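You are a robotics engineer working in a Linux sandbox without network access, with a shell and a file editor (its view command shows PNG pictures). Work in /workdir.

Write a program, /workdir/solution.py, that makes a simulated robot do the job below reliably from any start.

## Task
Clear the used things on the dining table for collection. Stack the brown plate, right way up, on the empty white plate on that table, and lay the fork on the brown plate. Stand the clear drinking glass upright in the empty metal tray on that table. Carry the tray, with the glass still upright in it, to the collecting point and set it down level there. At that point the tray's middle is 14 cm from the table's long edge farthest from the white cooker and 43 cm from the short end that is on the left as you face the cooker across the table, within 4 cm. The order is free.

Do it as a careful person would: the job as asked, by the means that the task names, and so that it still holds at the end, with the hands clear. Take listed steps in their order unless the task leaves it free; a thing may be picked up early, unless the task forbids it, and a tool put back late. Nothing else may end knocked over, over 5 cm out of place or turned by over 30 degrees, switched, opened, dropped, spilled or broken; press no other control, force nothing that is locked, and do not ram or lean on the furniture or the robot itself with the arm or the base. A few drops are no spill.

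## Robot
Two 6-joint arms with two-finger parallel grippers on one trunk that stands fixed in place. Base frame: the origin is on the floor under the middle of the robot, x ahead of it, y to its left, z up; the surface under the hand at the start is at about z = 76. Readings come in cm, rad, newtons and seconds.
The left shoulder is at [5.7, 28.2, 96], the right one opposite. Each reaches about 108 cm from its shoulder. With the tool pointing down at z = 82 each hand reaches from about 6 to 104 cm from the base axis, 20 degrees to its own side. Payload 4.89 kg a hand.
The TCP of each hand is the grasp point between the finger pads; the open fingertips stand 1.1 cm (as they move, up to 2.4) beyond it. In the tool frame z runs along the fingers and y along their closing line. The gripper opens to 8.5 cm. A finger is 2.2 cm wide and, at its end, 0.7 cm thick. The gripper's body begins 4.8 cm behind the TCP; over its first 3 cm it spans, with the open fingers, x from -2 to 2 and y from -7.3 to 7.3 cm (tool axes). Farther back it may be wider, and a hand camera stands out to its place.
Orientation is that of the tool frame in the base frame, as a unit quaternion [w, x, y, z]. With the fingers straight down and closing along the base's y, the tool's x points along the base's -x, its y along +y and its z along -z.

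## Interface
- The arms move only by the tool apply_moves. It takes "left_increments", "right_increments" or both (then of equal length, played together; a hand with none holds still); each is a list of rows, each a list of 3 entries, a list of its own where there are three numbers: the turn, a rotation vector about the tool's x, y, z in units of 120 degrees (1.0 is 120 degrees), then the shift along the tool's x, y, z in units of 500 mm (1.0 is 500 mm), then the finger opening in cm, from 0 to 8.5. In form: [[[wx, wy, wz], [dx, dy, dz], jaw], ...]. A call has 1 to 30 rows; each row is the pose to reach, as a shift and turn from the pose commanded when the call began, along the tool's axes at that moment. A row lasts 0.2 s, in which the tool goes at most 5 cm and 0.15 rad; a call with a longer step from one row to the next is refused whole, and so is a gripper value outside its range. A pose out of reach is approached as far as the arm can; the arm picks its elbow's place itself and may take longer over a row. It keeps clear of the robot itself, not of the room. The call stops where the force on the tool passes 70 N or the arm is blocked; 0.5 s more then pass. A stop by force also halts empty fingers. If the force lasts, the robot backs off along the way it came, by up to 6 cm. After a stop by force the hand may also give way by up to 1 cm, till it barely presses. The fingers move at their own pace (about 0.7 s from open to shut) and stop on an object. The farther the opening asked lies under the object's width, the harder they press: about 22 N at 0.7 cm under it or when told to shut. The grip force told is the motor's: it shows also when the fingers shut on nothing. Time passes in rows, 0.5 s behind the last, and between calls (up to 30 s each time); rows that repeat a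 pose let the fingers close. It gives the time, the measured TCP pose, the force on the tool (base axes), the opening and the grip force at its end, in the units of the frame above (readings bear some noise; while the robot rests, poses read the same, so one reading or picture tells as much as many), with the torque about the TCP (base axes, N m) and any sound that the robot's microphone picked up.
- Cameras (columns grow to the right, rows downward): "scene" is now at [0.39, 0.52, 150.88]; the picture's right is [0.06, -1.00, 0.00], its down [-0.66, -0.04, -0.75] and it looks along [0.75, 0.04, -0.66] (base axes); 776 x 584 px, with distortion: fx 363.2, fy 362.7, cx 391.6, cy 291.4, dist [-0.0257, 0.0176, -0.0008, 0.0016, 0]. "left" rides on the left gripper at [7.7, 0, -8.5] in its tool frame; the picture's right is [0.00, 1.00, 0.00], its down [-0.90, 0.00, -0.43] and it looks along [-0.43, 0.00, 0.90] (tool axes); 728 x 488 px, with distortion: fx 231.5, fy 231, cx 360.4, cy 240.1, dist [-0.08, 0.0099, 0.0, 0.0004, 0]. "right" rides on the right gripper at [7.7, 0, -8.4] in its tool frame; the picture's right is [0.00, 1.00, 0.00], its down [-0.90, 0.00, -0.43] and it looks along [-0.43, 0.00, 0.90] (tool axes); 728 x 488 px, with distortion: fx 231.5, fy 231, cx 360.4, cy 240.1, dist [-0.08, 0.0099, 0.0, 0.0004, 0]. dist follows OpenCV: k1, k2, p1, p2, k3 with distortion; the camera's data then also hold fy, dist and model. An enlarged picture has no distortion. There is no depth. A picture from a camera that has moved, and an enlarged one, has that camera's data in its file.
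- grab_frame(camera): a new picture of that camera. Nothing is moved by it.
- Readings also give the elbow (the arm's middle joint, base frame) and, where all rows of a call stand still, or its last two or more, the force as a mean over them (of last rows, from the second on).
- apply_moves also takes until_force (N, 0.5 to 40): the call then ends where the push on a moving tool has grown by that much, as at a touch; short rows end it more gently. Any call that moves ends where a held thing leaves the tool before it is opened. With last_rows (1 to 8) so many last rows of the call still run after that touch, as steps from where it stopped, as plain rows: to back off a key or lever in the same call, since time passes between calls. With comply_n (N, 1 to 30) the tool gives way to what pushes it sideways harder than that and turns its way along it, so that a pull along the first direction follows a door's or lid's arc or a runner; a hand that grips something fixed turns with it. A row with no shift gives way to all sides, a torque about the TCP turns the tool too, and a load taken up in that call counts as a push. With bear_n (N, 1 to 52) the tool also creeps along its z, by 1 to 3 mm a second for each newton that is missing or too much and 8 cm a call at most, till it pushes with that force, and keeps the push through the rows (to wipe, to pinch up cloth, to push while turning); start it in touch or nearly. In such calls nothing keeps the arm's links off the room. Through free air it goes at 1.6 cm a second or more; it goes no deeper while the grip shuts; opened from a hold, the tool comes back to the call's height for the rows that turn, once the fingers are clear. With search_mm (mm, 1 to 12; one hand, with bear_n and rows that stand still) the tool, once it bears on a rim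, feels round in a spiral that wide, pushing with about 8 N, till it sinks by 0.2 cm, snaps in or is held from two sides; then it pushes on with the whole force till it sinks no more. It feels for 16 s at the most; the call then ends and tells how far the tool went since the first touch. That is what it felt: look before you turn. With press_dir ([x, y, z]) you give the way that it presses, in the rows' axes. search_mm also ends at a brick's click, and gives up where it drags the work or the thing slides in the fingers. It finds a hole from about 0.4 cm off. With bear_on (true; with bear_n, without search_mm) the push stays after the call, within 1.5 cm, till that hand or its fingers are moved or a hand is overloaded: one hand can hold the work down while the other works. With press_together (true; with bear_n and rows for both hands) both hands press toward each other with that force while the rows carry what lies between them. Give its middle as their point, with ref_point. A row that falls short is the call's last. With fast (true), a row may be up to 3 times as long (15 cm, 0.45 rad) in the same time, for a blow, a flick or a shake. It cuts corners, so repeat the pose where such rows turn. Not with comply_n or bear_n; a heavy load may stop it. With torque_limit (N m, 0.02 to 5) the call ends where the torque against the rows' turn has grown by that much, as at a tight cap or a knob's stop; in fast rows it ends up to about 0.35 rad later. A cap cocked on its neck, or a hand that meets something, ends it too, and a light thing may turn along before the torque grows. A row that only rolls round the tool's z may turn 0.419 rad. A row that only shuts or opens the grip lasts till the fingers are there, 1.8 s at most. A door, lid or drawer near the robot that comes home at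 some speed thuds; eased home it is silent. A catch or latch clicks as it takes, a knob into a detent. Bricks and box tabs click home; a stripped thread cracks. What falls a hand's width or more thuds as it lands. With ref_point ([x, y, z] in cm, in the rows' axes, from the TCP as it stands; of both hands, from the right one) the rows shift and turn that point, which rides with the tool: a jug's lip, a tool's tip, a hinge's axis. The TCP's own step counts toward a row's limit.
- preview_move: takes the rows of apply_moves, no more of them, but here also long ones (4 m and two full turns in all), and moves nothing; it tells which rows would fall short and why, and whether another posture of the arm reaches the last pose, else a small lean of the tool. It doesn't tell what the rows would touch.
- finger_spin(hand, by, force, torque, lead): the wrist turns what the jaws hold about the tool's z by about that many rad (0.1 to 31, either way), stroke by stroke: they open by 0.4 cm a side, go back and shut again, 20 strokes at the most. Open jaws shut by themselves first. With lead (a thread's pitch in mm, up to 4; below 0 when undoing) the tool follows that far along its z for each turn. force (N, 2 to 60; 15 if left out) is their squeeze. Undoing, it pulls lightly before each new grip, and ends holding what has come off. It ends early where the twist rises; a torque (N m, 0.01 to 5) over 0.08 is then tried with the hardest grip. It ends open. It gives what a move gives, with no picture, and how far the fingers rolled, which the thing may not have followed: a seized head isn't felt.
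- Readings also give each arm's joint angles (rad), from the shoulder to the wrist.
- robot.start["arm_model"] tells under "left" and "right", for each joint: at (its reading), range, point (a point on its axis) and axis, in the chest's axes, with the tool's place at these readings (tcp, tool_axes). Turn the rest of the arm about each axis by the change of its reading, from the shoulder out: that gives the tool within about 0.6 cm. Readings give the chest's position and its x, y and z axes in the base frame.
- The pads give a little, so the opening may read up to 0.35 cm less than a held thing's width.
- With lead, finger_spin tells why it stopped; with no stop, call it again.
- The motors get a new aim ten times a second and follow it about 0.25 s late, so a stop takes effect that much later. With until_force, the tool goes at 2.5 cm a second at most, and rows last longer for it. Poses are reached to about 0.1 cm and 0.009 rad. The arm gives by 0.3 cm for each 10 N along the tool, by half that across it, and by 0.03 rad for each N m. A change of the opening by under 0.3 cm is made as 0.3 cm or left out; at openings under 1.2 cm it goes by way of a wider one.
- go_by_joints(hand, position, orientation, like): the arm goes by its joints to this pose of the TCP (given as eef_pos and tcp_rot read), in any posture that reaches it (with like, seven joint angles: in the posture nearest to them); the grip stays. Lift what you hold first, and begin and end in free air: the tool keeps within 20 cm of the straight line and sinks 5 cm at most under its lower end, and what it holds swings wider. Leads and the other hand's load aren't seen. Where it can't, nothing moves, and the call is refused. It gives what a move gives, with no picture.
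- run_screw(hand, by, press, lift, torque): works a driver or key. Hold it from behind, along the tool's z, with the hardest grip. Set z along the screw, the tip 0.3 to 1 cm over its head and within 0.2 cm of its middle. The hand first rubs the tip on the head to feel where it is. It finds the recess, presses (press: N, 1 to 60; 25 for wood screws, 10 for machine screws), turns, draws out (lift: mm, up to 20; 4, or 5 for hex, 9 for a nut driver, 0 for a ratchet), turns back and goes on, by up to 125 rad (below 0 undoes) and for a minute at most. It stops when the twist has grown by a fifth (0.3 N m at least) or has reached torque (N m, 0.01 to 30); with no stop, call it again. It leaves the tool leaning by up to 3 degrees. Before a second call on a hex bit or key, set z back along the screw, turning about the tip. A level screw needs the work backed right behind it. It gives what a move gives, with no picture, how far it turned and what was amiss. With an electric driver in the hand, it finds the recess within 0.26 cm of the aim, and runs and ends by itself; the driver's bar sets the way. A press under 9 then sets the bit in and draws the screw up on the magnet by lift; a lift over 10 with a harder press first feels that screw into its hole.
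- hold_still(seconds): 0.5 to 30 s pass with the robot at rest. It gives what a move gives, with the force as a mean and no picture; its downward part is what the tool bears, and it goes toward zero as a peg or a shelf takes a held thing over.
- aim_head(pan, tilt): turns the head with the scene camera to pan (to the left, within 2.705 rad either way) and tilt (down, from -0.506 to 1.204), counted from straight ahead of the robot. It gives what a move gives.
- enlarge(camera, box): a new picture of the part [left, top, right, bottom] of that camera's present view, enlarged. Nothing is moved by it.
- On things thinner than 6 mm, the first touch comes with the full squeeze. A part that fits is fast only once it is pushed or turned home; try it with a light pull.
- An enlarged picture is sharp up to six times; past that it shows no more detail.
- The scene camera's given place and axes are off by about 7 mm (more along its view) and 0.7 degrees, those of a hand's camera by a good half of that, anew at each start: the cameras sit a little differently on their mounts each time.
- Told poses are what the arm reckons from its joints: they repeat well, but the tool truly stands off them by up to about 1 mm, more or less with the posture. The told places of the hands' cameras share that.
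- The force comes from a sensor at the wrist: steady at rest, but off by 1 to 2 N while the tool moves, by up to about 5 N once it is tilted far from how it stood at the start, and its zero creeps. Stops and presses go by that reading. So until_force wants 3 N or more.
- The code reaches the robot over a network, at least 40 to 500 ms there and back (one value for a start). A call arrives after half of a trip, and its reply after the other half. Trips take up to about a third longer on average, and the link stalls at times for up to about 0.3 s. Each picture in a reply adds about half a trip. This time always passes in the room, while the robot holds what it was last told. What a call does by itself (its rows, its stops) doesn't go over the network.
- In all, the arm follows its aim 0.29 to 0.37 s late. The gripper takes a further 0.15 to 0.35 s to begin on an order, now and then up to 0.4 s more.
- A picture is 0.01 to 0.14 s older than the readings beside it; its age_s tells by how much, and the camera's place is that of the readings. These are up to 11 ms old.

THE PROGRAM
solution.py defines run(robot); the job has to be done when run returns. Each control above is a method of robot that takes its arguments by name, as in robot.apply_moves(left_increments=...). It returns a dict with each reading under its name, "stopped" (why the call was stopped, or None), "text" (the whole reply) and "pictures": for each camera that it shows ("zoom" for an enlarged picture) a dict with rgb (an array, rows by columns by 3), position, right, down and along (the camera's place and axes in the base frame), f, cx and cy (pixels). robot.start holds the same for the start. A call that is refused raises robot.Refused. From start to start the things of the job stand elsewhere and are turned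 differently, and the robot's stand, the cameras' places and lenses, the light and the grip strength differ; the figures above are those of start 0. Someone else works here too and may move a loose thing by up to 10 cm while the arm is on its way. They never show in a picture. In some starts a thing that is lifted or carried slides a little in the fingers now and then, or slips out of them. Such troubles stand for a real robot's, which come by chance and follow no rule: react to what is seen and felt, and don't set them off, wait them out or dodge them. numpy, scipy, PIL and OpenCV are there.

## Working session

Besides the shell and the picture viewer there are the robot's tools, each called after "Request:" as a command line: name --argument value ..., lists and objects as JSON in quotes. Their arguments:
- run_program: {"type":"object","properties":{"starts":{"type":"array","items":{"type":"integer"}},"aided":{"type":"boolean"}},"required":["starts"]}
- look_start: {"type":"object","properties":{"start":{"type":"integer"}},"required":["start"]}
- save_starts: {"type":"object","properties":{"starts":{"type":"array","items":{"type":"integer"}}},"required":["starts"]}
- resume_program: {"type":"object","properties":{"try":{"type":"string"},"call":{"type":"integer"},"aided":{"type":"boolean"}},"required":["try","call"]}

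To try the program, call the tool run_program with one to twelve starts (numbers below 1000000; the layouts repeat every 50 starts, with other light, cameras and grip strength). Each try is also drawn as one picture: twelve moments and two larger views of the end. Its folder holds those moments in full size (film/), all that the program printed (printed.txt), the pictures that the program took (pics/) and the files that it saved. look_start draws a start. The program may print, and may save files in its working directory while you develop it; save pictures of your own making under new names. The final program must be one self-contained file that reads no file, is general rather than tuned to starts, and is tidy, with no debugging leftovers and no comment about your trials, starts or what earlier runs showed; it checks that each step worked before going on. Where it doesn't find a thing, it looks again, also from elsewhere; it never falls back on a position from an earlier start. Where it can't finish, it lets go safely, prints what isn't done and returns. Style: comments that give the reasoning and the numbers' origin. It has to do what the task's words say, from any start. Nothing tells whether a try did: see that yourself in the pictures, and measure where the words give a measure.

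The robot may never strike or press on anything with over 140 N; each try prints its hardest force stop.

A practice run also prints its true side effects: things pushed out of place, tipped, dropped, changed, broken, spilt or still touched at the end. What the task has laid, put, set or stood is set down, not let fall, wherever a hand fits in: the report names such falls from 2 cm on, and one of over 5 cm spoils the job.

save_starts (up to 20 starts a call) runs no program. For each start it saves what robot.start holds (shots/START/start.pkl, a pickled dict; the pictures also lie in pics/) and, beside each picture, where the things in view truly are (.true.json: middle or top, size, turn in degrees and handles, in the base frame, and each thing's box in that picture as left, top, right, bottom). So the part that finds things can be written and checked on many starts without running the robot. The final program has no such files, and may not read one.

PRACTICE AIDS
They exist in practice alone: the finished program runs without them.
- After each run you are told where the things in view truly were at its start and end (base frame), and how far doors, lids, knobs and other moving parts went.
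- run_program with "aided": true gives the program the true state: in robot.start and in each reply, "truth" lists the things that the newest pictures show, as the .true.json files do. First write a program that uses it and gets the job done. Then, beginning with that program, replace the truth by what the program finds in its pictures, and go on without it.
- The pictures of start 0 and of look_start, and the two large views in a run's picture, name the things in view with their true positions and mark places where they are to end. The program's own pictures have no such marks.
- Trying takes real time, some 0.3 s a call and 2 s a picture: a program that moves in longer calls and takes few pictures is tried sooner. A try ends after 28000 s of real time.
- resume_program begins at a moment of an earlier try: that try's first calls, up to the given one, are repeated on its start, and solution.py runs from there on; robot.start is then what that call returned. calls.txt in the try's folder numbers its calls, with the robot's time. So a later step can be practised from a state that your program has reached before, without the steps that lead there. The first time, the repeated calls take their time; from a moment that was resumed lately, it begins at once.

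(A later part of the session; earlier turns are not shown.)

View /workdir/runs/050_start777777/film.png

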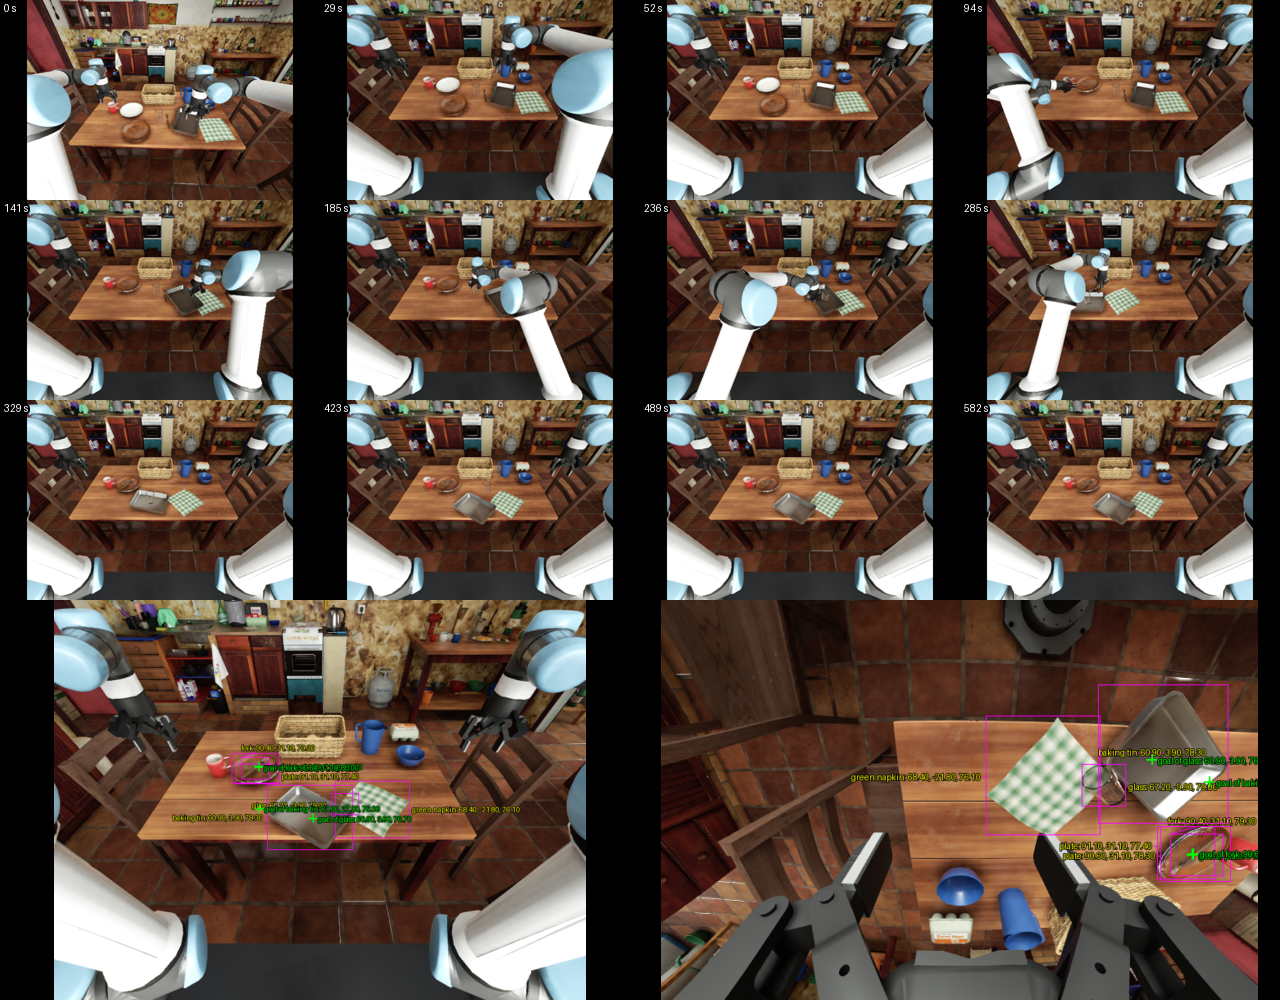

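```bash
cd /workdir; wc -l src/*; sed -n 1,420p src/e_job.py
```

```text
  157 src/a_geometry.py
  180 src/b_arm.py
  309 src/c1_match.py
  208 src/c2_eyes.py
  339 src/d_plan.py
  350 src/e_job.py
 1543 total


# ---------------------------------------------------------------------------- the job

WORDS = {"glass": "the glass does not stand upright in the tray",
         "brown": "the brown plate is not stacked on the white plate",
         "fork": "the fork does not lie on the brown plate",
         "tray": "the tray is not at the collecting point",
         "napkin": "the napkin is not back in its place"}
WAITS_FOR = {"fork": "brown", "tray": "glass", "napkin": "tray"}
# The kinds of move, and how often each is tried for a thing before the program gives up.
ATTEMPTS = {"goal": 10, "stopover": 3, "seat": 7, "pull": 6, "aside": 4, "tow": 2}


def open_steps(world):
    """The steps that the world doesn't show as done, in the order in which they are taken: the
    glass first, for it is tall and easily upset; the tray late, for its place may be taken."""
    def within(name, other, cm):
        return name in world and other in world and apart(world[name], world[other]) < cm

    done = {"glass": rests("glass", world),
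            "brown": within("brown", "white", 2.5),     # farther off it would ride on the rim
            "fork": within("fork", "brown", 4.5),
            # For these two, half of what the task allows.
            "tray": "tray" in world and apart(world["tray"], collecting_point(world)) < 2.0,
            "napkin": "napkin's place" not in world
                      or "napkin" in world and moved("napkin", world["napkin"], world["napkin's place"]) < 2.5}
    return [name for name in done if not done[name]]


def parking(arm):
    """Out of the head camera's way and 36 cm over the table, clear of all that stands on it."""
    return shift(58, 46 * arm.sign, 112) @ DOWN


class Job:
    def __init__(self, robot):
        self.link = Link(robot)
        self.arms = [Arm(self.link, "left"), Arm(self.link, "right")]
        self.eyes = Eyes(self.link, self.arms)
        self.world = {}
        self.earlier = None     # the last survey before the glass fell over, if it does
        self.attempts = Counter()
        self.failed = []        # TCP poses of grasps that came to nothing
        self.doubted = {}       # where the survey had put things that the close look didn't confirm

    def run(self):
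        self.get_bearings()
        while "corner" in self.world:
            self.look()
            plan = self.choose()
            if plan is None:
                break
            self.carry_out(plan)

    # ------------------------------------------------------------------------ looking

    def tour(self):
        """Lead each hand over the middle of the table, and stop with it turned three ways."""
        for arm in self.arms:
            for y, yaw in ((12, 90), (16, 0), (16, -90)):
                arm.follow([level(69, y * arm.sign, 107, yaw * arm.sign) @ DOWN])
                yield arm.side
            arm.follow([parking(arm)])

    def get_bearings(self):
        for arm in self.arms:
            arm.follow([parking(arm)])
        self.link.call("aim_head", pan=0.0, tilt=0.8)       # the table in the middle of the picture
        self.eyes.calibrate([(side, self.eyes.frame(side)) for side in self.tour()])
        left = self.arms[0]
        for x, y in ((0, 0), (-8, 14), (8, -14), (8, 14)):
            left.follow([shift(x, y) @ parking(left)])
            corner = self.eyes.corner(left.side)
            if corner is not None:
                self.world["corner"] = corner
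                break
        left.follow([parking(left)])

    def look(self):
        """Survey the table; the hand cameras search for what the head camera doesn't show."""
        world, last = self.world, self.world.get("glass")
        view = self.eyes.survey(world)
        if any(name not in world for name in THINGS):
            for side in self.tour():
                self.eyes.search(side, world)
        if last is not None and ("glass" not in world or moved("glass", world["glass"], last) > 2.5):
            check_fallen(Change(view, self.earlier), world, last)
        if self.earlier is None or "glass" in world and upright(world["glass"]):
            self.earlier = view

    # ------------------------------------------------------------------------ choosing

    def choose(self):
        """The next plan; None when all is done or nothing more can be done."""
        world, todo = self.world, open_steps(self.world)
        ready = [name for name in todo if WAITS_FOR.get(name) not in todo and name in world
                 and self.attempts["goal", name] < ATTEMPTS["goal"]
                 and (name not in RESTS_ON or RESTS_ON[name].below in world)]
        stages = [[("goal", name) for name in ready] + [("stopover", name) for name in ready if name in THINGS]]
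        if "tray" in todo and caught_corner(world) is not None:
            # The tray is freed while it is empty, and with as much room as can be made for that.
            stages.insert(0, [("goal", name) for name in ready if name in ("brown", "fork")]
                          + [("pull", "tray"), ("seat", "tray"), ("aside", "glass"), ("tow", "tray")])
        # A way higher than the tray's rim asks for is the last resort: what slips there falls far.
        for stage, ceiling in product(stages, (TRAY_H + 2.5, 30)):
            for kind, name in stage:
                plan = self.plan(kind, name, world, ceiling)
                if plan:
                    self.attempts[kind, name] += 1
                    return plan
        return None

    def plan(self, kind, name, world, ceiling):
        if self.attempts[kind, name] >= ATTEMPTS[kind]:
            return None
        if name == "napkin":
            return make_slide(world, self.arms)
        if kind in ("pull", "seat", "tow"):
            corner = caught_corner(world)
            if rests("glass", world):
                return None
            if kind == "pull":
                return make_pull(world, self.arms, corner)[1]
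            ends = seats(world, self.arms, corner) if kind == "seat" else tows(corner)
            ends += [(cost, pose @ turn("z", 180)) for cost, pose in ends]
            return make_plan(name, world, self.arms, ends, self.failed, ceiling, hook=corner)
        if kind == "aside":     # only if the tray could be freed but for this thing
            rest = {other: pose for other, pose in world.items() if other != name}
            if name not in world or not any(self.plan(step, "tray", rest, ceiling) for step in ("pull", "seat")):
                return None
        ends = goals(name, world) if kind == "goal" else stopovers(name, world)
        return make_plan(name, world, self.arms, ends, self.failed, ceiling)

    # ------------------------------------------------------------------------ acting

    def carry_out(self, plan):
        arm = plan.arm
        if plan.name == "tray" and "napkin" in self.world:
            self.world.setdefault("napkin's place", self.world["napkin"])
        if self.approach(plan):
            if plan.name == "napkin":
                self.slide(plan)
            else:
                (self.pull if plan.pin else self.move)(plan)
                self.let_go(plan)
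        self.park(arm)

    def travel(self, arm, target, jaw):
        """Bring the empty hand to target, evenly in its joints, in an arch where things are near."""
        obstacles = Obstacles(self.world)
        start, end = arm.joints, arm.solve(target)
        share = np.linspace(0, 1, int(np.abs(end - start).max() / 0.1) + 3)[1:-1]
        even = start + share[:, None] * (end - start)
        most, best = -np.inf, None
        for arch in (0, 4, 8, 14):
            path = [shift(z=arch * np.sin(np.pi * s) ** 0.5) @ arm.frames(q)[3] for s, q in zip(share, even)]
            postures = [arm.solve(pose) for pose in path] if arch else even
            if all(q is not None for q in postures):
                room = min(obstacles.room(arm, q, OPEN) for q in postures)
                if room > most + 0.3:
                    most, best = room, path
                if room > 3:
                    break
        arm.jaw = jaw
        return arm.follow(best + [target], step=4.5, swing=8.0) and arm.reached(target)

    def park(self, arm):
        arm.follow([shift(z=HOVER) @ arm.pose], step=2.5)
        self.travel(arm, parking(arm), OPEN)

    def come_near(self, arm, name, tcp):
        """Go to the pose of the last look. The way down is guarded: things may have been moved."""
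        near, hover = backed_off(name, tcp)
        return self.travel(arm, hover, HANDLING[name].jaw) and arm.follow([near], step=0.5, until_force=8)

    def approach(self, plan):
        """Bring the hand near the thing, and see that this is still where the survey had it."""
        name, surveyed = plan.name, self.world[plan.name]
        if not self.come_near(plan.arm, name, surveyed @ plan.grip):
            self.failed.append(surveyed @ plan.grip)
            return False
        if not upright(surveyed):
            return True         # a lying glass shows well enough only to the survey
        seen = self.eyes.close(name, self.world, plan.arm.side)
        if seen is not None and name in SMALL and moved(name, seen, surveyed) < 2.5:
            self.world[name] = seen
            return True
        if seen is not None and moved(name, seen, surveyed) < 1.5:
            return True         # the survey measured it better, with no hand in the way
        if name in self.doubted and moved(name, self.doubted[name], surveyed) < 1.0:
            return True         # two surveys agree, and they have the better view
        self.doubted[name] = surveyed
        self.world[name] = surveyed if seen is None else seen
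        return False

    def take(self, plan):
        """Close in, stopping at any touch, and shut the fingers. The opening tells what they hold."""
        arm, tcp = plan.arm, self.world[plan.name] @ plan.grip
        arm.follow([tcp @ shift(z=-3), tcp], step=0.5, until_force=6)
        if arm.reached(tcp, 0.6):
            arm.set_jaw(0.0)
            least, most = HANDLING[plan.name].held
            if least <= arm.gap <= most:
                return True
        self.failed.append(tcp)
        return False

    def track(self, plan):
        """Keep the thing in the hand, and what rides on it, up to date in the world."""
        change = plan.arm.pose @ inv(plan.hold) @ inv(self.world[plan.name])
        for name in load_of(plan.name, self.world):
            self.world[name] = change @ self.world[name]

    def move(self, plan):
        """Take the thing to its goal. If it can't be set down there, bring it back."""
        arm, start = plan.arm, self.world[plan.name]
        way = route(plan, self.world)[1]
        if way is None or not self.take(plan):
            return
        arm.follow([shift(z=min(plan.lift, 1.5)) @ arm.pose, way[0] @ plan.hold], step=1.2, swing=3.0)
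        self.track(plan)
        if not (self.carry(plan, way) and self.set_down(plan)) and plan.held:
            plan.goal = start
            if not (self.carry(plan, route(plan, self.world)[1]) and self.set_down(plan)) and plan.held:
                arm.lower()

    def carry(self, plan, way, detours=2):
        """Go along the way to over the goal. At the top of its climb, which lies just ahead of the
        rim to be crossed, and at its end, see if grip and aim still hold."""
        if way is None:
            return False
        arm, heights = plan.arm, np.array([pose[2, 3] for pose in way])
        top = np.argmax(heights > heights.max() - 0.1)
        for leg in (way[:top + 1], way[top:]):
            if not plan.held:
                return False
            went = arm.follow([pose @ plan.hold for pose in leg], step=2.2, swing=5.0)
            self.track(plan)
            if not (went and plan.held and arm.reached(leg[-1] @ plan.hold)):
                return False
            self.check_grip(plan)
            self.check_goal(plan)
            if apart(plan.goal, way[-1]) > 0.5:
                return detours > 0 and self.carry(plan, route(plan, self.world)[1], detours - 1)
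        return True

    def check_grip(self, plan):
        """The glass may have slid down between the pads, and a plate may have swivelled there."""
        if plan.name == "glass":
            slide = shift(z=self.eyes.sunk_glass(plan.arm.side, self.world["glass"]))
            plan.hold, plan.grip = slide @ plan.hold, slide @ plan.grip
        elif plan.name == "brown":
            aside = plan.arm.pose[:3, 0] @ self.eyes.shifted_plate(self.world["brown"])
            swivel = turn("y", -np.degrees(aside / PLATE_R))
            plan.hold, plan.grip = plan.hold @ swivel, plan.grip @ swivel
        self.track(plan)

    def check_goal(self, plan):
        """What the thing is to go on may have been moved. A small part of its size doesn't matter."""
        seen = self.eyes.close(plan.below, self.world) if plan.below else None
        if seen is not None:
            rest = RESTS_ON[plan.name]
            if moved(plan.below, seen, self.world[plan.below]) > 0.25 * min(rest.half):
                self.world[plan.below] = seen
                plan.goal = level(*place(seen, (0, 0, rest.rise)), yaw_of(plan.goal))

    def set_down(self, plan):
        """Lower the thing till it is felt to stand, slowly for the last 1.5 cm. If it meets
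        something much too early, a rim say, lift it again."""
        arm, tcp, before = plan.arm, plan.release, plan.arm.pose
        over = plan.goal @ plan.hold
        over[2, 3] = before[2, 3]
        # A plate's far edge comes down first, and the plate has to be pressed round in the pads.
        force = 9 if plan.name == "brown" else 4
        arm.follow([over, shift(z=1.5) @ tcp], step=0.5, swing=2.0, until_force=force)
        if arm.pose[2, 3] > tcp[2, 3] + 3.0:
            arm.follow([before], step=1.0)
            return False
        if plan.name == "brown":
            arm.touch(tcp, force)
        elif plan.held:
            arm.lower()
        self.track(plan)
        return True

    def let_go(self, plan):
        """Open and back out along the fingers. Shut empty fingers stay shut: after a slip they
        may be inside the thing."""
        arm = plan.arm
        if arm.holding and plan.name == "brown":
            # Just wide enough, and rising so that the lower finger stays off what lies below.
            arm.set_jaw(1.5, arm.pose @ shift(y=-0.55))
        elif arm.holding:
            arm.set_jaw(HANDLING[plan.name].jaw)
        arm.follow([backed_off(plan.name, arm.pose)[0]], step=0.8)

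    def pull(self, plan):
        """Pull the tray off the napkin's corner while the other hand holds the napkin down."""
        arm, (other, pin) = plan.arm, plan.pin
        if not self.take(plan):
            return
        seated = shift(z=plan.lift) @ arm.pose
        arm.follow([seated], step=0.5)
        slack = np.array(arm.reading("force"))
        if self.come_near(other, "pin", pin) and other.touch(shift(z=-1) @ pin, 5):
            # The corner comes out at up to 30 N; the finger's 45 N keep the cloth from following.
            other.play([other.pose] * 6, bear_n=45, bear_on=True)
            # A pull that unloads the outer pad passes for a lost grip; the opening tells better.
            for _ in range(3):
                if arm.follow([shift(z=plan.lift) @ plan.goal @ plan.hold], step=0.3) or not plan.held:
                    break
            if np.linalg.norm((arm.reading("force") - slack)[:2]) > 8:      # still hooked
                arm.follow([seated], step=0.3)
        other.follow([shift(z=3) @ other.pose], step=1.0)
        self.track(plan)
        arm.lower()
        self.park(other)

    def slide(self, plan):
        """Slide the napkin back to its place under two fingertips that press lightly."""
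        arm, napkin = plan.arm, self.world["napkin"]
        if arm.touch(shift(z=-1) @ napkin @ plan.grip, 4):
            start, end = arm.pose, plan.goal @ inv(napkin) @ arm.pose
            shares = np.r_[0, 0, np.linspace(0, 1, 24), 1]
            arm.play([blend(start, end, share) for share in shares], bear_n=5)
            self.world["napkin"] = plan.goal

    def abandon(self):
        """Put down whatever is held, and lift the hands off."""
        for arm in self.arms:
            if arm.holding:
                arm.lower()
                arm.set_jaw(min(arm.gap + 1.5, OPEN))
            arm.follow([arm.pose @ shift(z=-5), shift(z=HOVER) @ arm.pose @ shift(z=-5)], step=1.0)


def run(robot):
    job = Job(robot)
    try:
        job.run()
    except robot.Refused as refusal:
        print("The robot refused a move:", refusal)
        with suppress(robot.Refused):
            job.abandon()
    left_over = open_steps(job.world)
    for name in left_over:
        print("Not done:", WORDS[name])
    if not left_over:
        print("Done.")
```

```bash
cd /workdir; python3 - <<'E'
from PIL import Image, ImageDraw
import glob
d='runs/050_start777777/pics/'
fs=sorted(glob.glob(d+'*_scene.png'))
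print(fs)
ims=[]
for f in fs[1:]:
    im=Image.open(f).convert('RGB').crop((230,190,600,380)).resize((740,380),Image.LANCZOS)
    ImageDraw.Draw(im).text((5,5),f.split('/')[-1],fill=(255,255,0))
    ims.append(im)
W=2;H=(len(ims)+1)//2
for k in range(0,len(ims),6):
    sub=ims[k:k+6]
    o=Image.new('RGB',(740*2,380*3))
    for i,im in enumerate(sub): o.paste(im,(740*(i%2),380*(i//2)))
    o.save(f'/tmp/sheet{k//6}.png')
E
ls runs/050_start777777/pics | grep png | tr '\n' ' '
```

```text
['runs/050_start777777/pics/000_scene.png', 'runs/050_start777777/pics/023_scene.png', 'runs/050_start777777/pics/031_scene.png', 'runs/050_start777777/pics/058_scene.png', 'runs/050_start777777/pics/080_scene.png', 'runs/050_start777777/pics/105_scene.png', 'runs/050_start777777/pics/126_scene.png', 'runs/050_start777777/pics/149_scene.png', 'runs/050_start777777/pics/161_scene.png', 'runs/050_start777777/pics/183_scene.png', 'runs/050_start777777/pics/203_scene.png', 'runs/050_start777777/pics/219_scene.png', 'runs/050_start777777/pics/247_scene.png']
000_left.png 000_right.png 000_scene.png 006_left.png 009_left.png 011_left.png 015_right.png 018_right.png 020_right.png 023_scene.png 024_zoom.png 025_zoom.png 026_zoom.png 029_zoom.png 031_scene.png 032_zoom.png 033_zoom.png 034_zoom.png 038_zoom.png 045_zoom.png 046_zoom.png 048_zoom.png 049_zoom.png 058_scene.png 059_zoom.png 060_zoom.png 061_zoom.png 065_zoom.png 080_scene.png 081_zoom.png 082_zoom.png 083_zoom.png 087_zoom.png 093_right.png 094_zoom.png 096_right.png 097_zoom.png 105_scene.png 106_zoom.png 107_zoom.png 108_zoom.png 112_zoom.png 126_scene.png 127_zoom.png 128_zoom.png 129_zoom.png 133_zoom.png 139_zoom.png 141_zoom.png 149_scene.png 150_zoom.png 151_zoom.png 152_zoom.png 155_zoom.png 161_scene.png 162_zoom.png 163_zoom.png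 164_zoom.png 168_zoom.png 173_right.png 175_right.png 183_scene.png 184_zoom.png 185_zoom.png 186_zoom.png 190_zoom.png 203_scene.png 204_zoom.png 205_zoom.png 206_zoom.png 209_zoom.png 219_scene.png 220_zoom.png 221_zoom.png 222_zoom.png 224_left.png 226_left.png 228_left.png 232_right.png 234_right.png 236_right.png 247_scene.png 248_zoom.png 249_zoom.png 250_zoom.png 252_left.png 254_left.png 256_left.png 260_right.png 262_right.png 264_right.png 
```

View /tmp/sheet0.png

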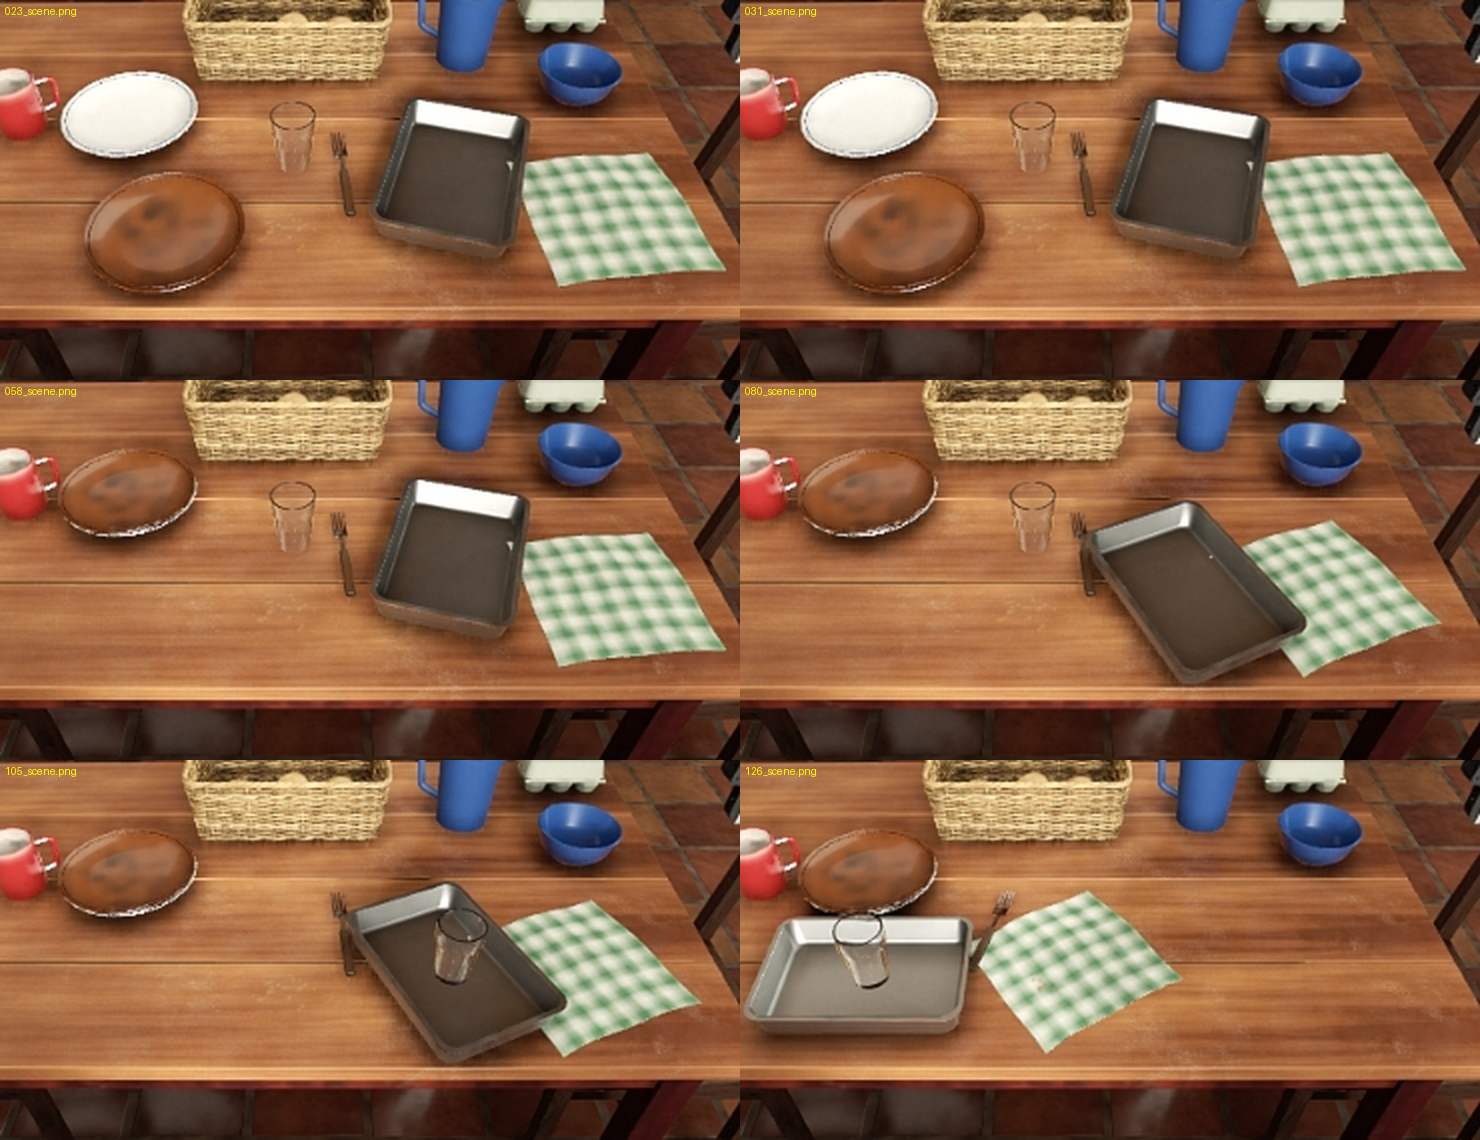

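View /tmp/sheet1.png

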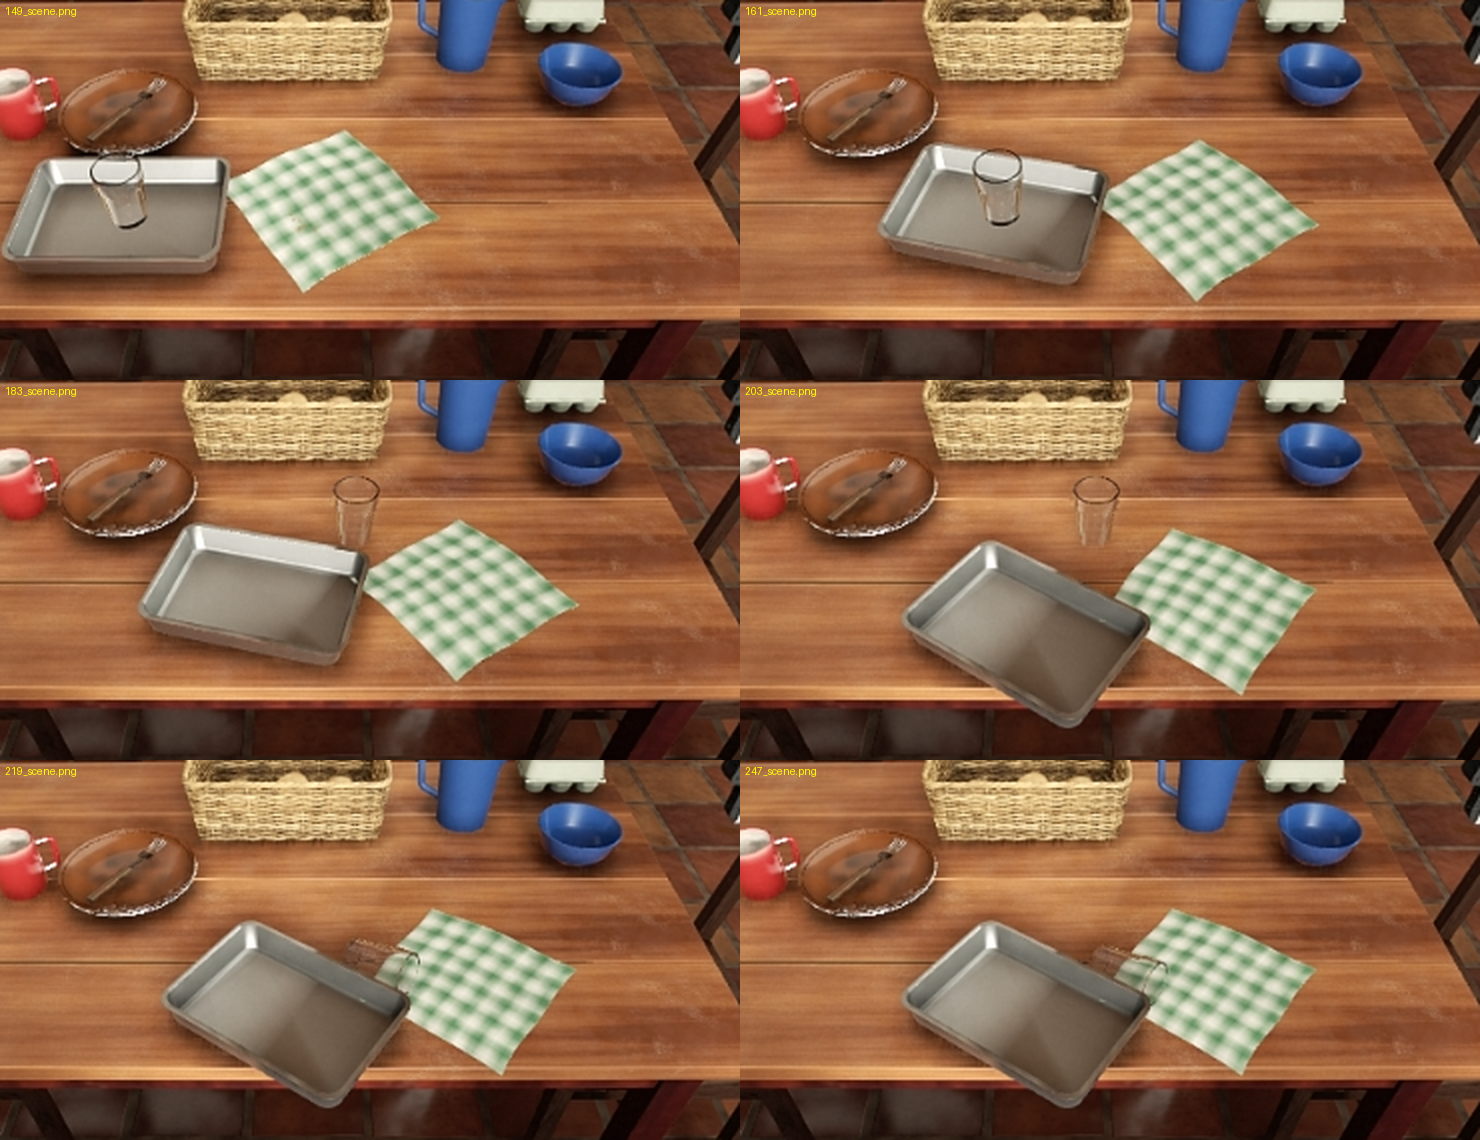

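```bash
cd /workdir; cat src/d_plan.py
```

```text
# ---------------------------------------------------------------------------- planning

@dataclass(frozen=True)
class Handling:
    jaw: float          # opening on the way in and out: the thing's width and about 1 cm a side
    held: tuple         # openings between which the fingers have the thing
    standoff: float     # the last look is taken from this far back along the fingers
    lift: float         # carrying height: clear of the table, yet low enough for a slip to be harmless


HANDLING = {
    "glass": Handling(OPEN, (5.9, 7.1), 5.5, 2.0),
    "brown": Handling(2.2, (0.2, 1.1), 4.0, 2.0),
    "fork": Handling(3.0, (0.3, 2.4), 4.0, 2.5),
    "tray": Handling(3.2, (0.18, 1.1), 5.0, 3.0),
    "pin": Handling(0.0, (), 1.0, 0.0),         # shut fingers hold the napkin down; open ones would buckle
    "napkin": Handling(4.0, (), 1.0, 0.0),      # two fingertips apart can slide it and turn it
}
HOVER = 7.0             # the hand comes and goes this much above the place of the last look
RIM_SLOPE = 24.0        # of a plate's rim; a pinched plate lines up with the pads
RIM_GRIP = 32.0         # the flattest slant at which the gripper's knuckles clear the table


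@dataclass
class Plan:
    name: str
    arm: Arm
    grip: np.ndarray            # TCP in the thing's frame as the fingers shut, and as they open
    hold: np.ndarray            # TCP in the thing's frame while it is carried
    goal: np.ndarray            # the thing's pose at the end
    lift: float                 # how high over the table it is carried
    hook: np.ndarray = None     # the napkin's corner, if that stays under the thing meanwhile
    pin: tuple = None           # (the other arm, its TCP) if that holds the napkin down meanwhile

    @property
    def held(self):
        """Whether the thing is still in the hand: after a slip the fingers close further."""
        return self.arm.holding and self.arm.gap >= HANDLING[self.name].held[0]

    @property
    def below(self):
        """What the thing is set down on; None for the table."""
        raised = upright(self.goal) and self.goal[2, 3] > TABLE_Z + 0.1
        return RESTS_ON[self.name].below if raised else None

    @property
    def release(self):
        """Where the TCP lets go. Over the white plate it stays higher, for the lower finger lies
        between the two rims: it is 0.7 cm thick, slanted, and should not drag the white plate."""
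        return shift(z=1.3 if self.below == "white" else 0) @ self.goal @ self.grip


def rim_grip(heading, slant):
    """One finger over and one under a plate's rim, their tips 2.3 cm in from its edge."""
    return (turn("z", heading) @ shift(-PLATE_R + 0.1, 0, PLATE_H - 0.1) @ leaning(90 - slant)
            @ turn("z", -90) @ shift(y=-0.3))


def wall_grips(heading, along=0.0):
    """Astride the tray's wall that lies that way from its middle; the wall flares by 8 degrees.
    Leaning the hand along the wall lengthens the arm's reach."""
    half = (TRAY_W if heading % 180 else TRAY_L) / 2
    for flip, lean in product((90, -90), (0, 15, -15, 30, -30, 42, -42)):
        yield abs(lean) / 10, (turn("z", heading) @ shift(half - 0.3, along, TRAY_H - 0.8) @ leaning(-8)
                               @ turn("z", flip) @ turn("y", lean))


def grips(name):
    """The ways to take a thing: (cost, TCP in the thing's frame at the grasp, and once held)."""
    if name == "glass":
        # By the straight band under its rim. Leaning the hand lengthens the arm's reach, and lets
        # it stand up a glass that lies. With 85 degrees it takes that from straight above.
        for heading, lean in product(range(0, 360, 15), (15, 30, 45, 85, -85)):
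            grip = turn("z", heading) @ shift(z=GLASS_H - 1.9) @ leaning(lean)
            yield (lean / 30 if abs(lean) < 60 else 10), grip, grip
    elif name == "brown":
        for heading in range(0, 360, 10):
            yield 0.0, rim_grip(heading, RIM_GRIP), rim_grip(heading, RIM_SLOPE)
    elif name == "fork":
        # By the handle near the balance point, the lowest fingertip corner 2 mm over the table.
        jaw = HANDLING[name].jaw
        for along, flip, lean, roll in product((-2, -4.5), (0, 180), (0, 12, -12, 24), (0, 8, -8)):
            rise = 0.2 + np.sin(np.radians([abs(lean), abs(roll)])) @ [1.1, jaw / 2 + 0.7]
            grip = (shift(along, 0, rise) @ turn("z", flip) @ turn("x", roll) @ leaning(lean)
                    @ shift(z=-fingertip(jaw)))
            yield abs(lean) / 20 + abs(roll) / 5 + abs(along + 2) / 2, grip, grip
    else:
        # The middle of a long wall has the least leverage.
        for heading in (90, 270, 0, 180):
            for cost, grip in wall_grips(heading):
                yield cost + (0 if heading % 180 else 4), grip, grip


def collecting_point(world):
    return world["corner"] @ shift(FROM_LONG_EDGE, -FROM_LEFT_END)


def goals(name, world):
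    """The poses in which a thing is where the task wants it, as (cost, pose)."""
    if name == "tray":
        # Lengthwise along the edge it is wholly on the table and clear of the plates.
        return [(0.0, collecting_point(world) @ turn("z", yaw)) for yaw in (90, -90)]
    rest = RESTS_ON[name]
    middle = shift(*place(world[rest.below], (0, 0, rest.rise)))
    return [(0.0, middle @ turn("z", yaw)) for yaw in range(0, 360, 15)]


def stopovers(name, world):
    """Free places on the table within both arms' reach, for a thing that is in the way or that no
    one arm can bring to its goal. Near ones on the left are farthest from the tray's way."""
    if upright(world[name]):
        room, places = 4.5, [((x - y) / 5, world["corner"] @ level(x, y, 0, yaw)) for x, y, yaw in
                             product((14, 22, 30), range(-76, -50, 8), range(0, 360, 30))]
        places = [(cost, pose) for cost, pose in places if apart(pose, world[name]) > 5]
    else:
        # A glass that lies is only turned round: it is stood up from the side of its mouth.
        middle = (world[name] @ inv(FALLEN))[:3, 3]
        room, places = 1.5, [(abs(yaw - 180) / 15, level(*middle, yaw) @ FALLEN) for yaw in range(90, 271, 30)]
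    taken = Obstacles(world, without=load_of(name, world))
    return [(cost, pose) for cost, pose in places if taken.distance(place(pose, SURFACE[name])) > room]


def rests(name, world):
    """Whether a thing lies on what it belongs on, well in the middle or not."""
    rest = RESTS_ON[name]
    return (name in world and rest.below in world and upright(world[name])
            and (np.abs((inv(world[rest.below]) @ world[name])[:2, 3]) < rest.half).all())


def load_of(name, world):
    """The thing and what rides on it."""
    return [name] + [k for k, rest in RESTS_ON.items() if rest.below == name and rests(k, world)]


class Obstacles:
    """All that stands on the table, but for the things named."""

    def __init__(self, world, without=()):
        points = [place(world[name], SURFACE[name]) for name in SURFACE
                  if name in world and name not in without]
        self.tree = cKDTree(np.vstack(points + [world["others"]]))

    def distance(self, points):
        return min(self.tree.query(points, distance_upper_bound=8)[0].min(), 8)

    def room(self, arm, q, jaw):
        """Least distance of the arm from them; 0 if it would dip into the table."""
        balls = arm.balls(q, jaw)
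        if (balls[:, 2] - balls[:, 3] - 0.25 * np.maximum(balls[:, 3] - 1, 0)).min() < TABLE_Z - 0.1:
            return 0.0
        return min((self.tree.query(balls[:, :3], distance_upper_bound=12)[0] - balls[:, 3]).min(), 5)


def backed_off(name, tcp):
    """The pose of the last look and the one above it, for a grasp at tcp."""
    near = tcp @ shift(z=-HANDLING[name].standoff)
    return near, shift(z=HOVER) @ near


def strain(arm, name, tcp, obstacles):
    """Cost of working at tcp: for little room, a stretched arm or a twisted wrist."""
    postures = [arm.solve(pose) for pose in (tcp, *backed_off(name, tcp))]
    if any(q is None for q in postures) or np.ptp(postures, axis=0).max() > 1.5:
        return np.inf
    room = min(obstacles.room(arm, q, HANDLING[name].jaw) for q in postures[:2])
    if room < 0.3:
        return np.inf
    q = postures[0]
    return (2 / room + 4 * max(0.7 - q[2], 0) + 4 * max(q[2] - 2.4, 0) + 2 * max(q[3] - 3.7, 0)
            + 4 * max(q[0] - 0.6, 0) + 0.1 * q[5] ** 2 + 0.3 * (q[4] - np.pi / 2) ** 2)


def route(plan, world):
    """The lowest way to over the goal on which the load clears everything by 1.5 cm. Gives
    (cost, the thing's poses); the poses are None if there is no way."""
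    name, start, goal = plan.name, world[plan.name], plan.goal
    load = load_of(name, world)
    body = np.vstack([place(inv(world[name]) @ world[k], SURFACE[k]) for k in load])[::2]
    # What stands right beside the start or the goal (the mug's handle, by the white plate) is
    # passed closely whatever the height, so it gives no reason to carry higher.
    ends = cKDTree(np.vstack([place(start, body), place(goal, body)])[:, :2])
    others = world["others"][ends.query(world["others"][:, :2])[0] > 2.0]
    obstacles = Obstacles({**world, "others": others}, without=load)
    share = np.linspace(0, 1, int(max(apart(start, goal) / 2, 12)))
    across = np.cross([0, 0, 1], goal[:3, 3] - start[:3, 3]) / max(apart(start, goal), 10)
    found = []
    # Straight or in a bow to either side, turning all the way or only on a part of it. A hooked
    # tray turns about the hook, early if it can; else its walls and floor would drag that aside.
    bows, turning = (0, 6, -6, 12, -12), ((0, 1), (0.25, 0.75), (0, 0.5))
    if plan.hook is not None:
        bows, turning = (0,), ((0, 0.4), (0, 1), (0.5, 1))
    for bow, (begin, end) in product(bows, turning):
        if found and min(f[0] for f in found) <= plan.lift + abs(bow) / 12:
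            break
        poses, heights = [], []
        for s in share:
            pose = blend(start, goal, np.clip((s - begin) / (end - begin), 0, 1))
            if plan.hook is None:
                pose[:3, 3] = blend(start, goal, s)[:3, 3] + across * bow * np.sin(np.pi * s)
            else:
                under = blend(inv(start) @ plan.hook, inv(goal) @ plan.hook, s)[:3, 3]
                pose[:3, 3] = plan.hook[:3, 3] - pose[:3, :3] @ under
            points = place(pose, body)
            rise = TABLE_Z + plan.lift - points[:, 2].min()
            while obstacles.distance(points + [0, 0, rise]) < 1.5 and rise < 25:
                rise += 0.25
            poses.append(pose)
            heights.append(rise)
        # Climb ahead of an obstacle and come down after it, not at it.
        heights = uniform_filter1d(maximum_filter1d(heights, 5), 3)
        path = [shift(z=h) @ pose for pose, h in zip(poses, heights)]
        postures = [plan.arm.solve(pose @ plan.hold) for pose in path]
        if any(q is None for q in postures) or np.abs(np.diff(postures, axis=0)).max() > 0.8:
            continue
        if min(obstacles.room(plan.arm, q, HANDLING[name].held[1]) for q in postures) > 0.5:
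            found.append(((heights.max() + heights.mean()) / 2 + abs(bow) / 12, path))
    return cheapest(found)


def make_plan(name, world, arms, ends, failed, ceiling, hook=None):
    """The cheapest choice of arm, grip and one of the ends (cost, pose) that has a route no higher
    over the table than the ceiling; or None. A grasp like a failed one is the last choice."""
    thing, load = world[name], load_of(name, world)
    lift = HANDLING[name].lift if hook is None else 1.2     # the hook is to stay on the table
    obstacles, at_goal = Obstacles(world, without=[name]), Obstacles(world, without=load)
    if name == "tray":
        ends = [(cost, pose) for cost, pose in ends if at_goal.distance(place(pose, SURFACE[name])) > 0.5]
    elif name != "glass" and ends and ends[0][1][2, 3] > TABLE_Z + 0.1:
        at_goal = Obstacles(world, without=["fork", "brown", "white"])      # fingers come close to these
    picks = [(cost + strain(arm, name, thing @ grip, obstacles)
              + 6 * sum(np.abs(thing @ grip - tcp).max() < 1.5 for tcp in failed), arm, grip, hold)
             for arm in arms for cost, grip, hold in grips(name)]
    options = []
    for pick_cost, arm, grip, hold in sorted((p for p in picks if np.isfinite(p[0])), key=lambda p: p[0]):
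        if len(options) >= 30 and pick_cost > min(o[0] for o in options):
            break
        plans = [Plan(name, arm, grip, hold, goal, lift, hook) for _, goal in ends]
        costs = [pick_cost + cost + 0.4 * np.linalg.norm(rotvec(inv(thing) @ goal))
                 + strain(arm, name, plan.release, at_goal) for (cost, goal), plan in zip(ends, plans)]
        options += [(costs[k], plans[k]) for k in np.argsort(costs)[:2] if np.isfinite(costs[k])]
    routed = []
    for cost, plan in sorted(options, key=lambda o: o[0])[:40]:
        way_cost, way = route(plan, world)
        if way and max(pose[2, 3] for pose in way) < TABLE_Z + ceiling:
            routed.append((cost + way_cost, plan))
        if len(routed) >= 4:
            break
    return cheapest(routed)[1]


def cheapest(options):
    """Of (cost, choice) pairs; the choice is None if none has a finite cost."""
    return min([(np.inf, None), *options], key=lambda option: option[0])


# ---------------------------------------------------------------------------- the napkin
# A corner of the napkin that is turned up under the tray hooks into it, and the tray would tow
# the napkin along. So the empty tray is first shifted till the corner is just inside its rim.
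# Then one hand holds the napkin down behind the corner while the other pulls the tray off it.

def caught_corner(world):
    """A corner of the napkin under the tray, as a pose whose x runs out along the diagonal; or
    None. One that points at the table's edge is left alone, since a pull has no room there."""
    if "napkin" in world and "tray" in world:
        for yaw in (45, -45, 135, -135):
            corner = world["napkin"] @ turn("z", yaw) @ shift(NAPKIN / np.sqrt(2))
            x, y = np.abs((inv(world["tray"]) @ corner)[:2, 3])
            if x < TRAY_L / 2 + 0.5 and y < TRAY_W / 2 + 0.5 and corner[0, 0] > 0:
                return corner
    return None


def press_options(arms, name, spot, obstacles):
    """The ways to stand the fingertips on a spot, closing along its x: (cost, (arm, TCP))."""
    for arm, flip in product(arms, (90, -90)):
        tcp = spot @ shift(z=fingertip(HANDLING[name].jaw)) @ turn("z", flip) @ DOWN
        yield strain(arm, name, shift(z=0.3) @ tcp, obstacles), (arm, tcp)


def make_pull(world, arms, corner):
    """(cost, plan) for pulling the tray off the corner from where it stands. The pull has to run
    within 30 degrees of the napkin's diagonal, or the cloth swings round under the finger."""
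    tray, options = world["tray"], []
    for heading in (0, 90, 180, 270):
        half, across = (TRAY_W / 2, TRAY_L / 2) if heading % 180 else (TRAY_L / 2, TRAY_W / 2)
        way = tray @ turn("z", heading)
        local = inv(way) @ corner
        depth, along, askew = half + local[0, 3], local[1, 3], abs(yaw_of(local))
        if depth > 4.0 or abs(along) > across - 4.5 or askew > 30:
            continue
        # The cloth gives by up to 4 cm before the corner comes out; 7 cm leave it in the open.
        goal = way @ shift(depth + 7) @ turn("z", -heading)
        around, with_tray = Obstacles(world, without=["tray"]), Obstacles(world)
        room = min(around.distance(place(pose, SURFACE["tray"])) for pose in (blend(tray, goal, 0.5), goal))
        # The finger stands as near the tray as the gripper's knuckles allow.
        pin_cost, pin = cheapest(press_options(arms, "pin", way @ shift(-half - 4.8, along), with_tray))
        if room < 1.2 or pin is None:
            continue
        arm = next(arm for arm in arms if arm is not pin[0])
        for cost, grip in wall_grips(heading, along):
            cost += strain(arm, "tray", tray @ grip, around)
            if np.isfinite(cost):
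                cost += strain(arm, "tray", goal @ grip, around) + pin_cost + 3 / room + askew / 8 + abs(along) / 6
                options.append((cost, Plan("tray", arm, grip, grip, goal, 0.3, pin=pin)))
    return cheapest(options)


def trailing(way):
    """The poses of the tray in which the origin of way lies 1.2 cm inside the rim on its side of -x."""
    return ([way @ level(TRAY_W / 2 - 1.2, along, 0, 90) for along in (0, 3, -3, 6, -6)]
            + [way @ level(TRAY_L / 2 - 1.2, along, 0, 0) for along in (0, 2, -2)])


def seats(world, arms, corner):
    """The ten best poses of the tray from which it can be pulled off: (cost, pose). They keep
    a margin to make_pull's limits, as the corner may shift on the way."""
    found = [(make_pull({**world, "tray": pose}, arms, corner)[0], pose)
             for askew in np.linspace(-26, 26, 9) for pose in trailing(corner @ turn("z", askew))]
    return [seat for seat in sorted(found, key=lambda seat: seat[0])[:10] if np.isfinite(seat[0])]


def tows(corner):
    """For a corner that is too far out for a pull: the poses in which the tray has towed it
    8 cm towards the middle of the table, where both arms reach."""
    x, y, z = corner[:3, 3]
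    way = level(x, y, z, np.degrees(np.arctan2(-y, 66 - x))) @ shift(8)
    return [(apart(pose, way) / 3, pose) for pose in trailing(way)]


def make_slide(world, arms):
    """The plan for sliding the napkin back to its place, by its middle; or None."""
    napkin = world["napkin"]
    press = cheapest(press_options(arms, "napkin", napkin, Obstacles(world)))[1]
    if press is None:
        return None
    grip = inv(napkin) @ press[1]
    return Plan("napkin", press[0], grip, grip, alike("napkin", world["napkin's place"], napkin), 0.0)
```

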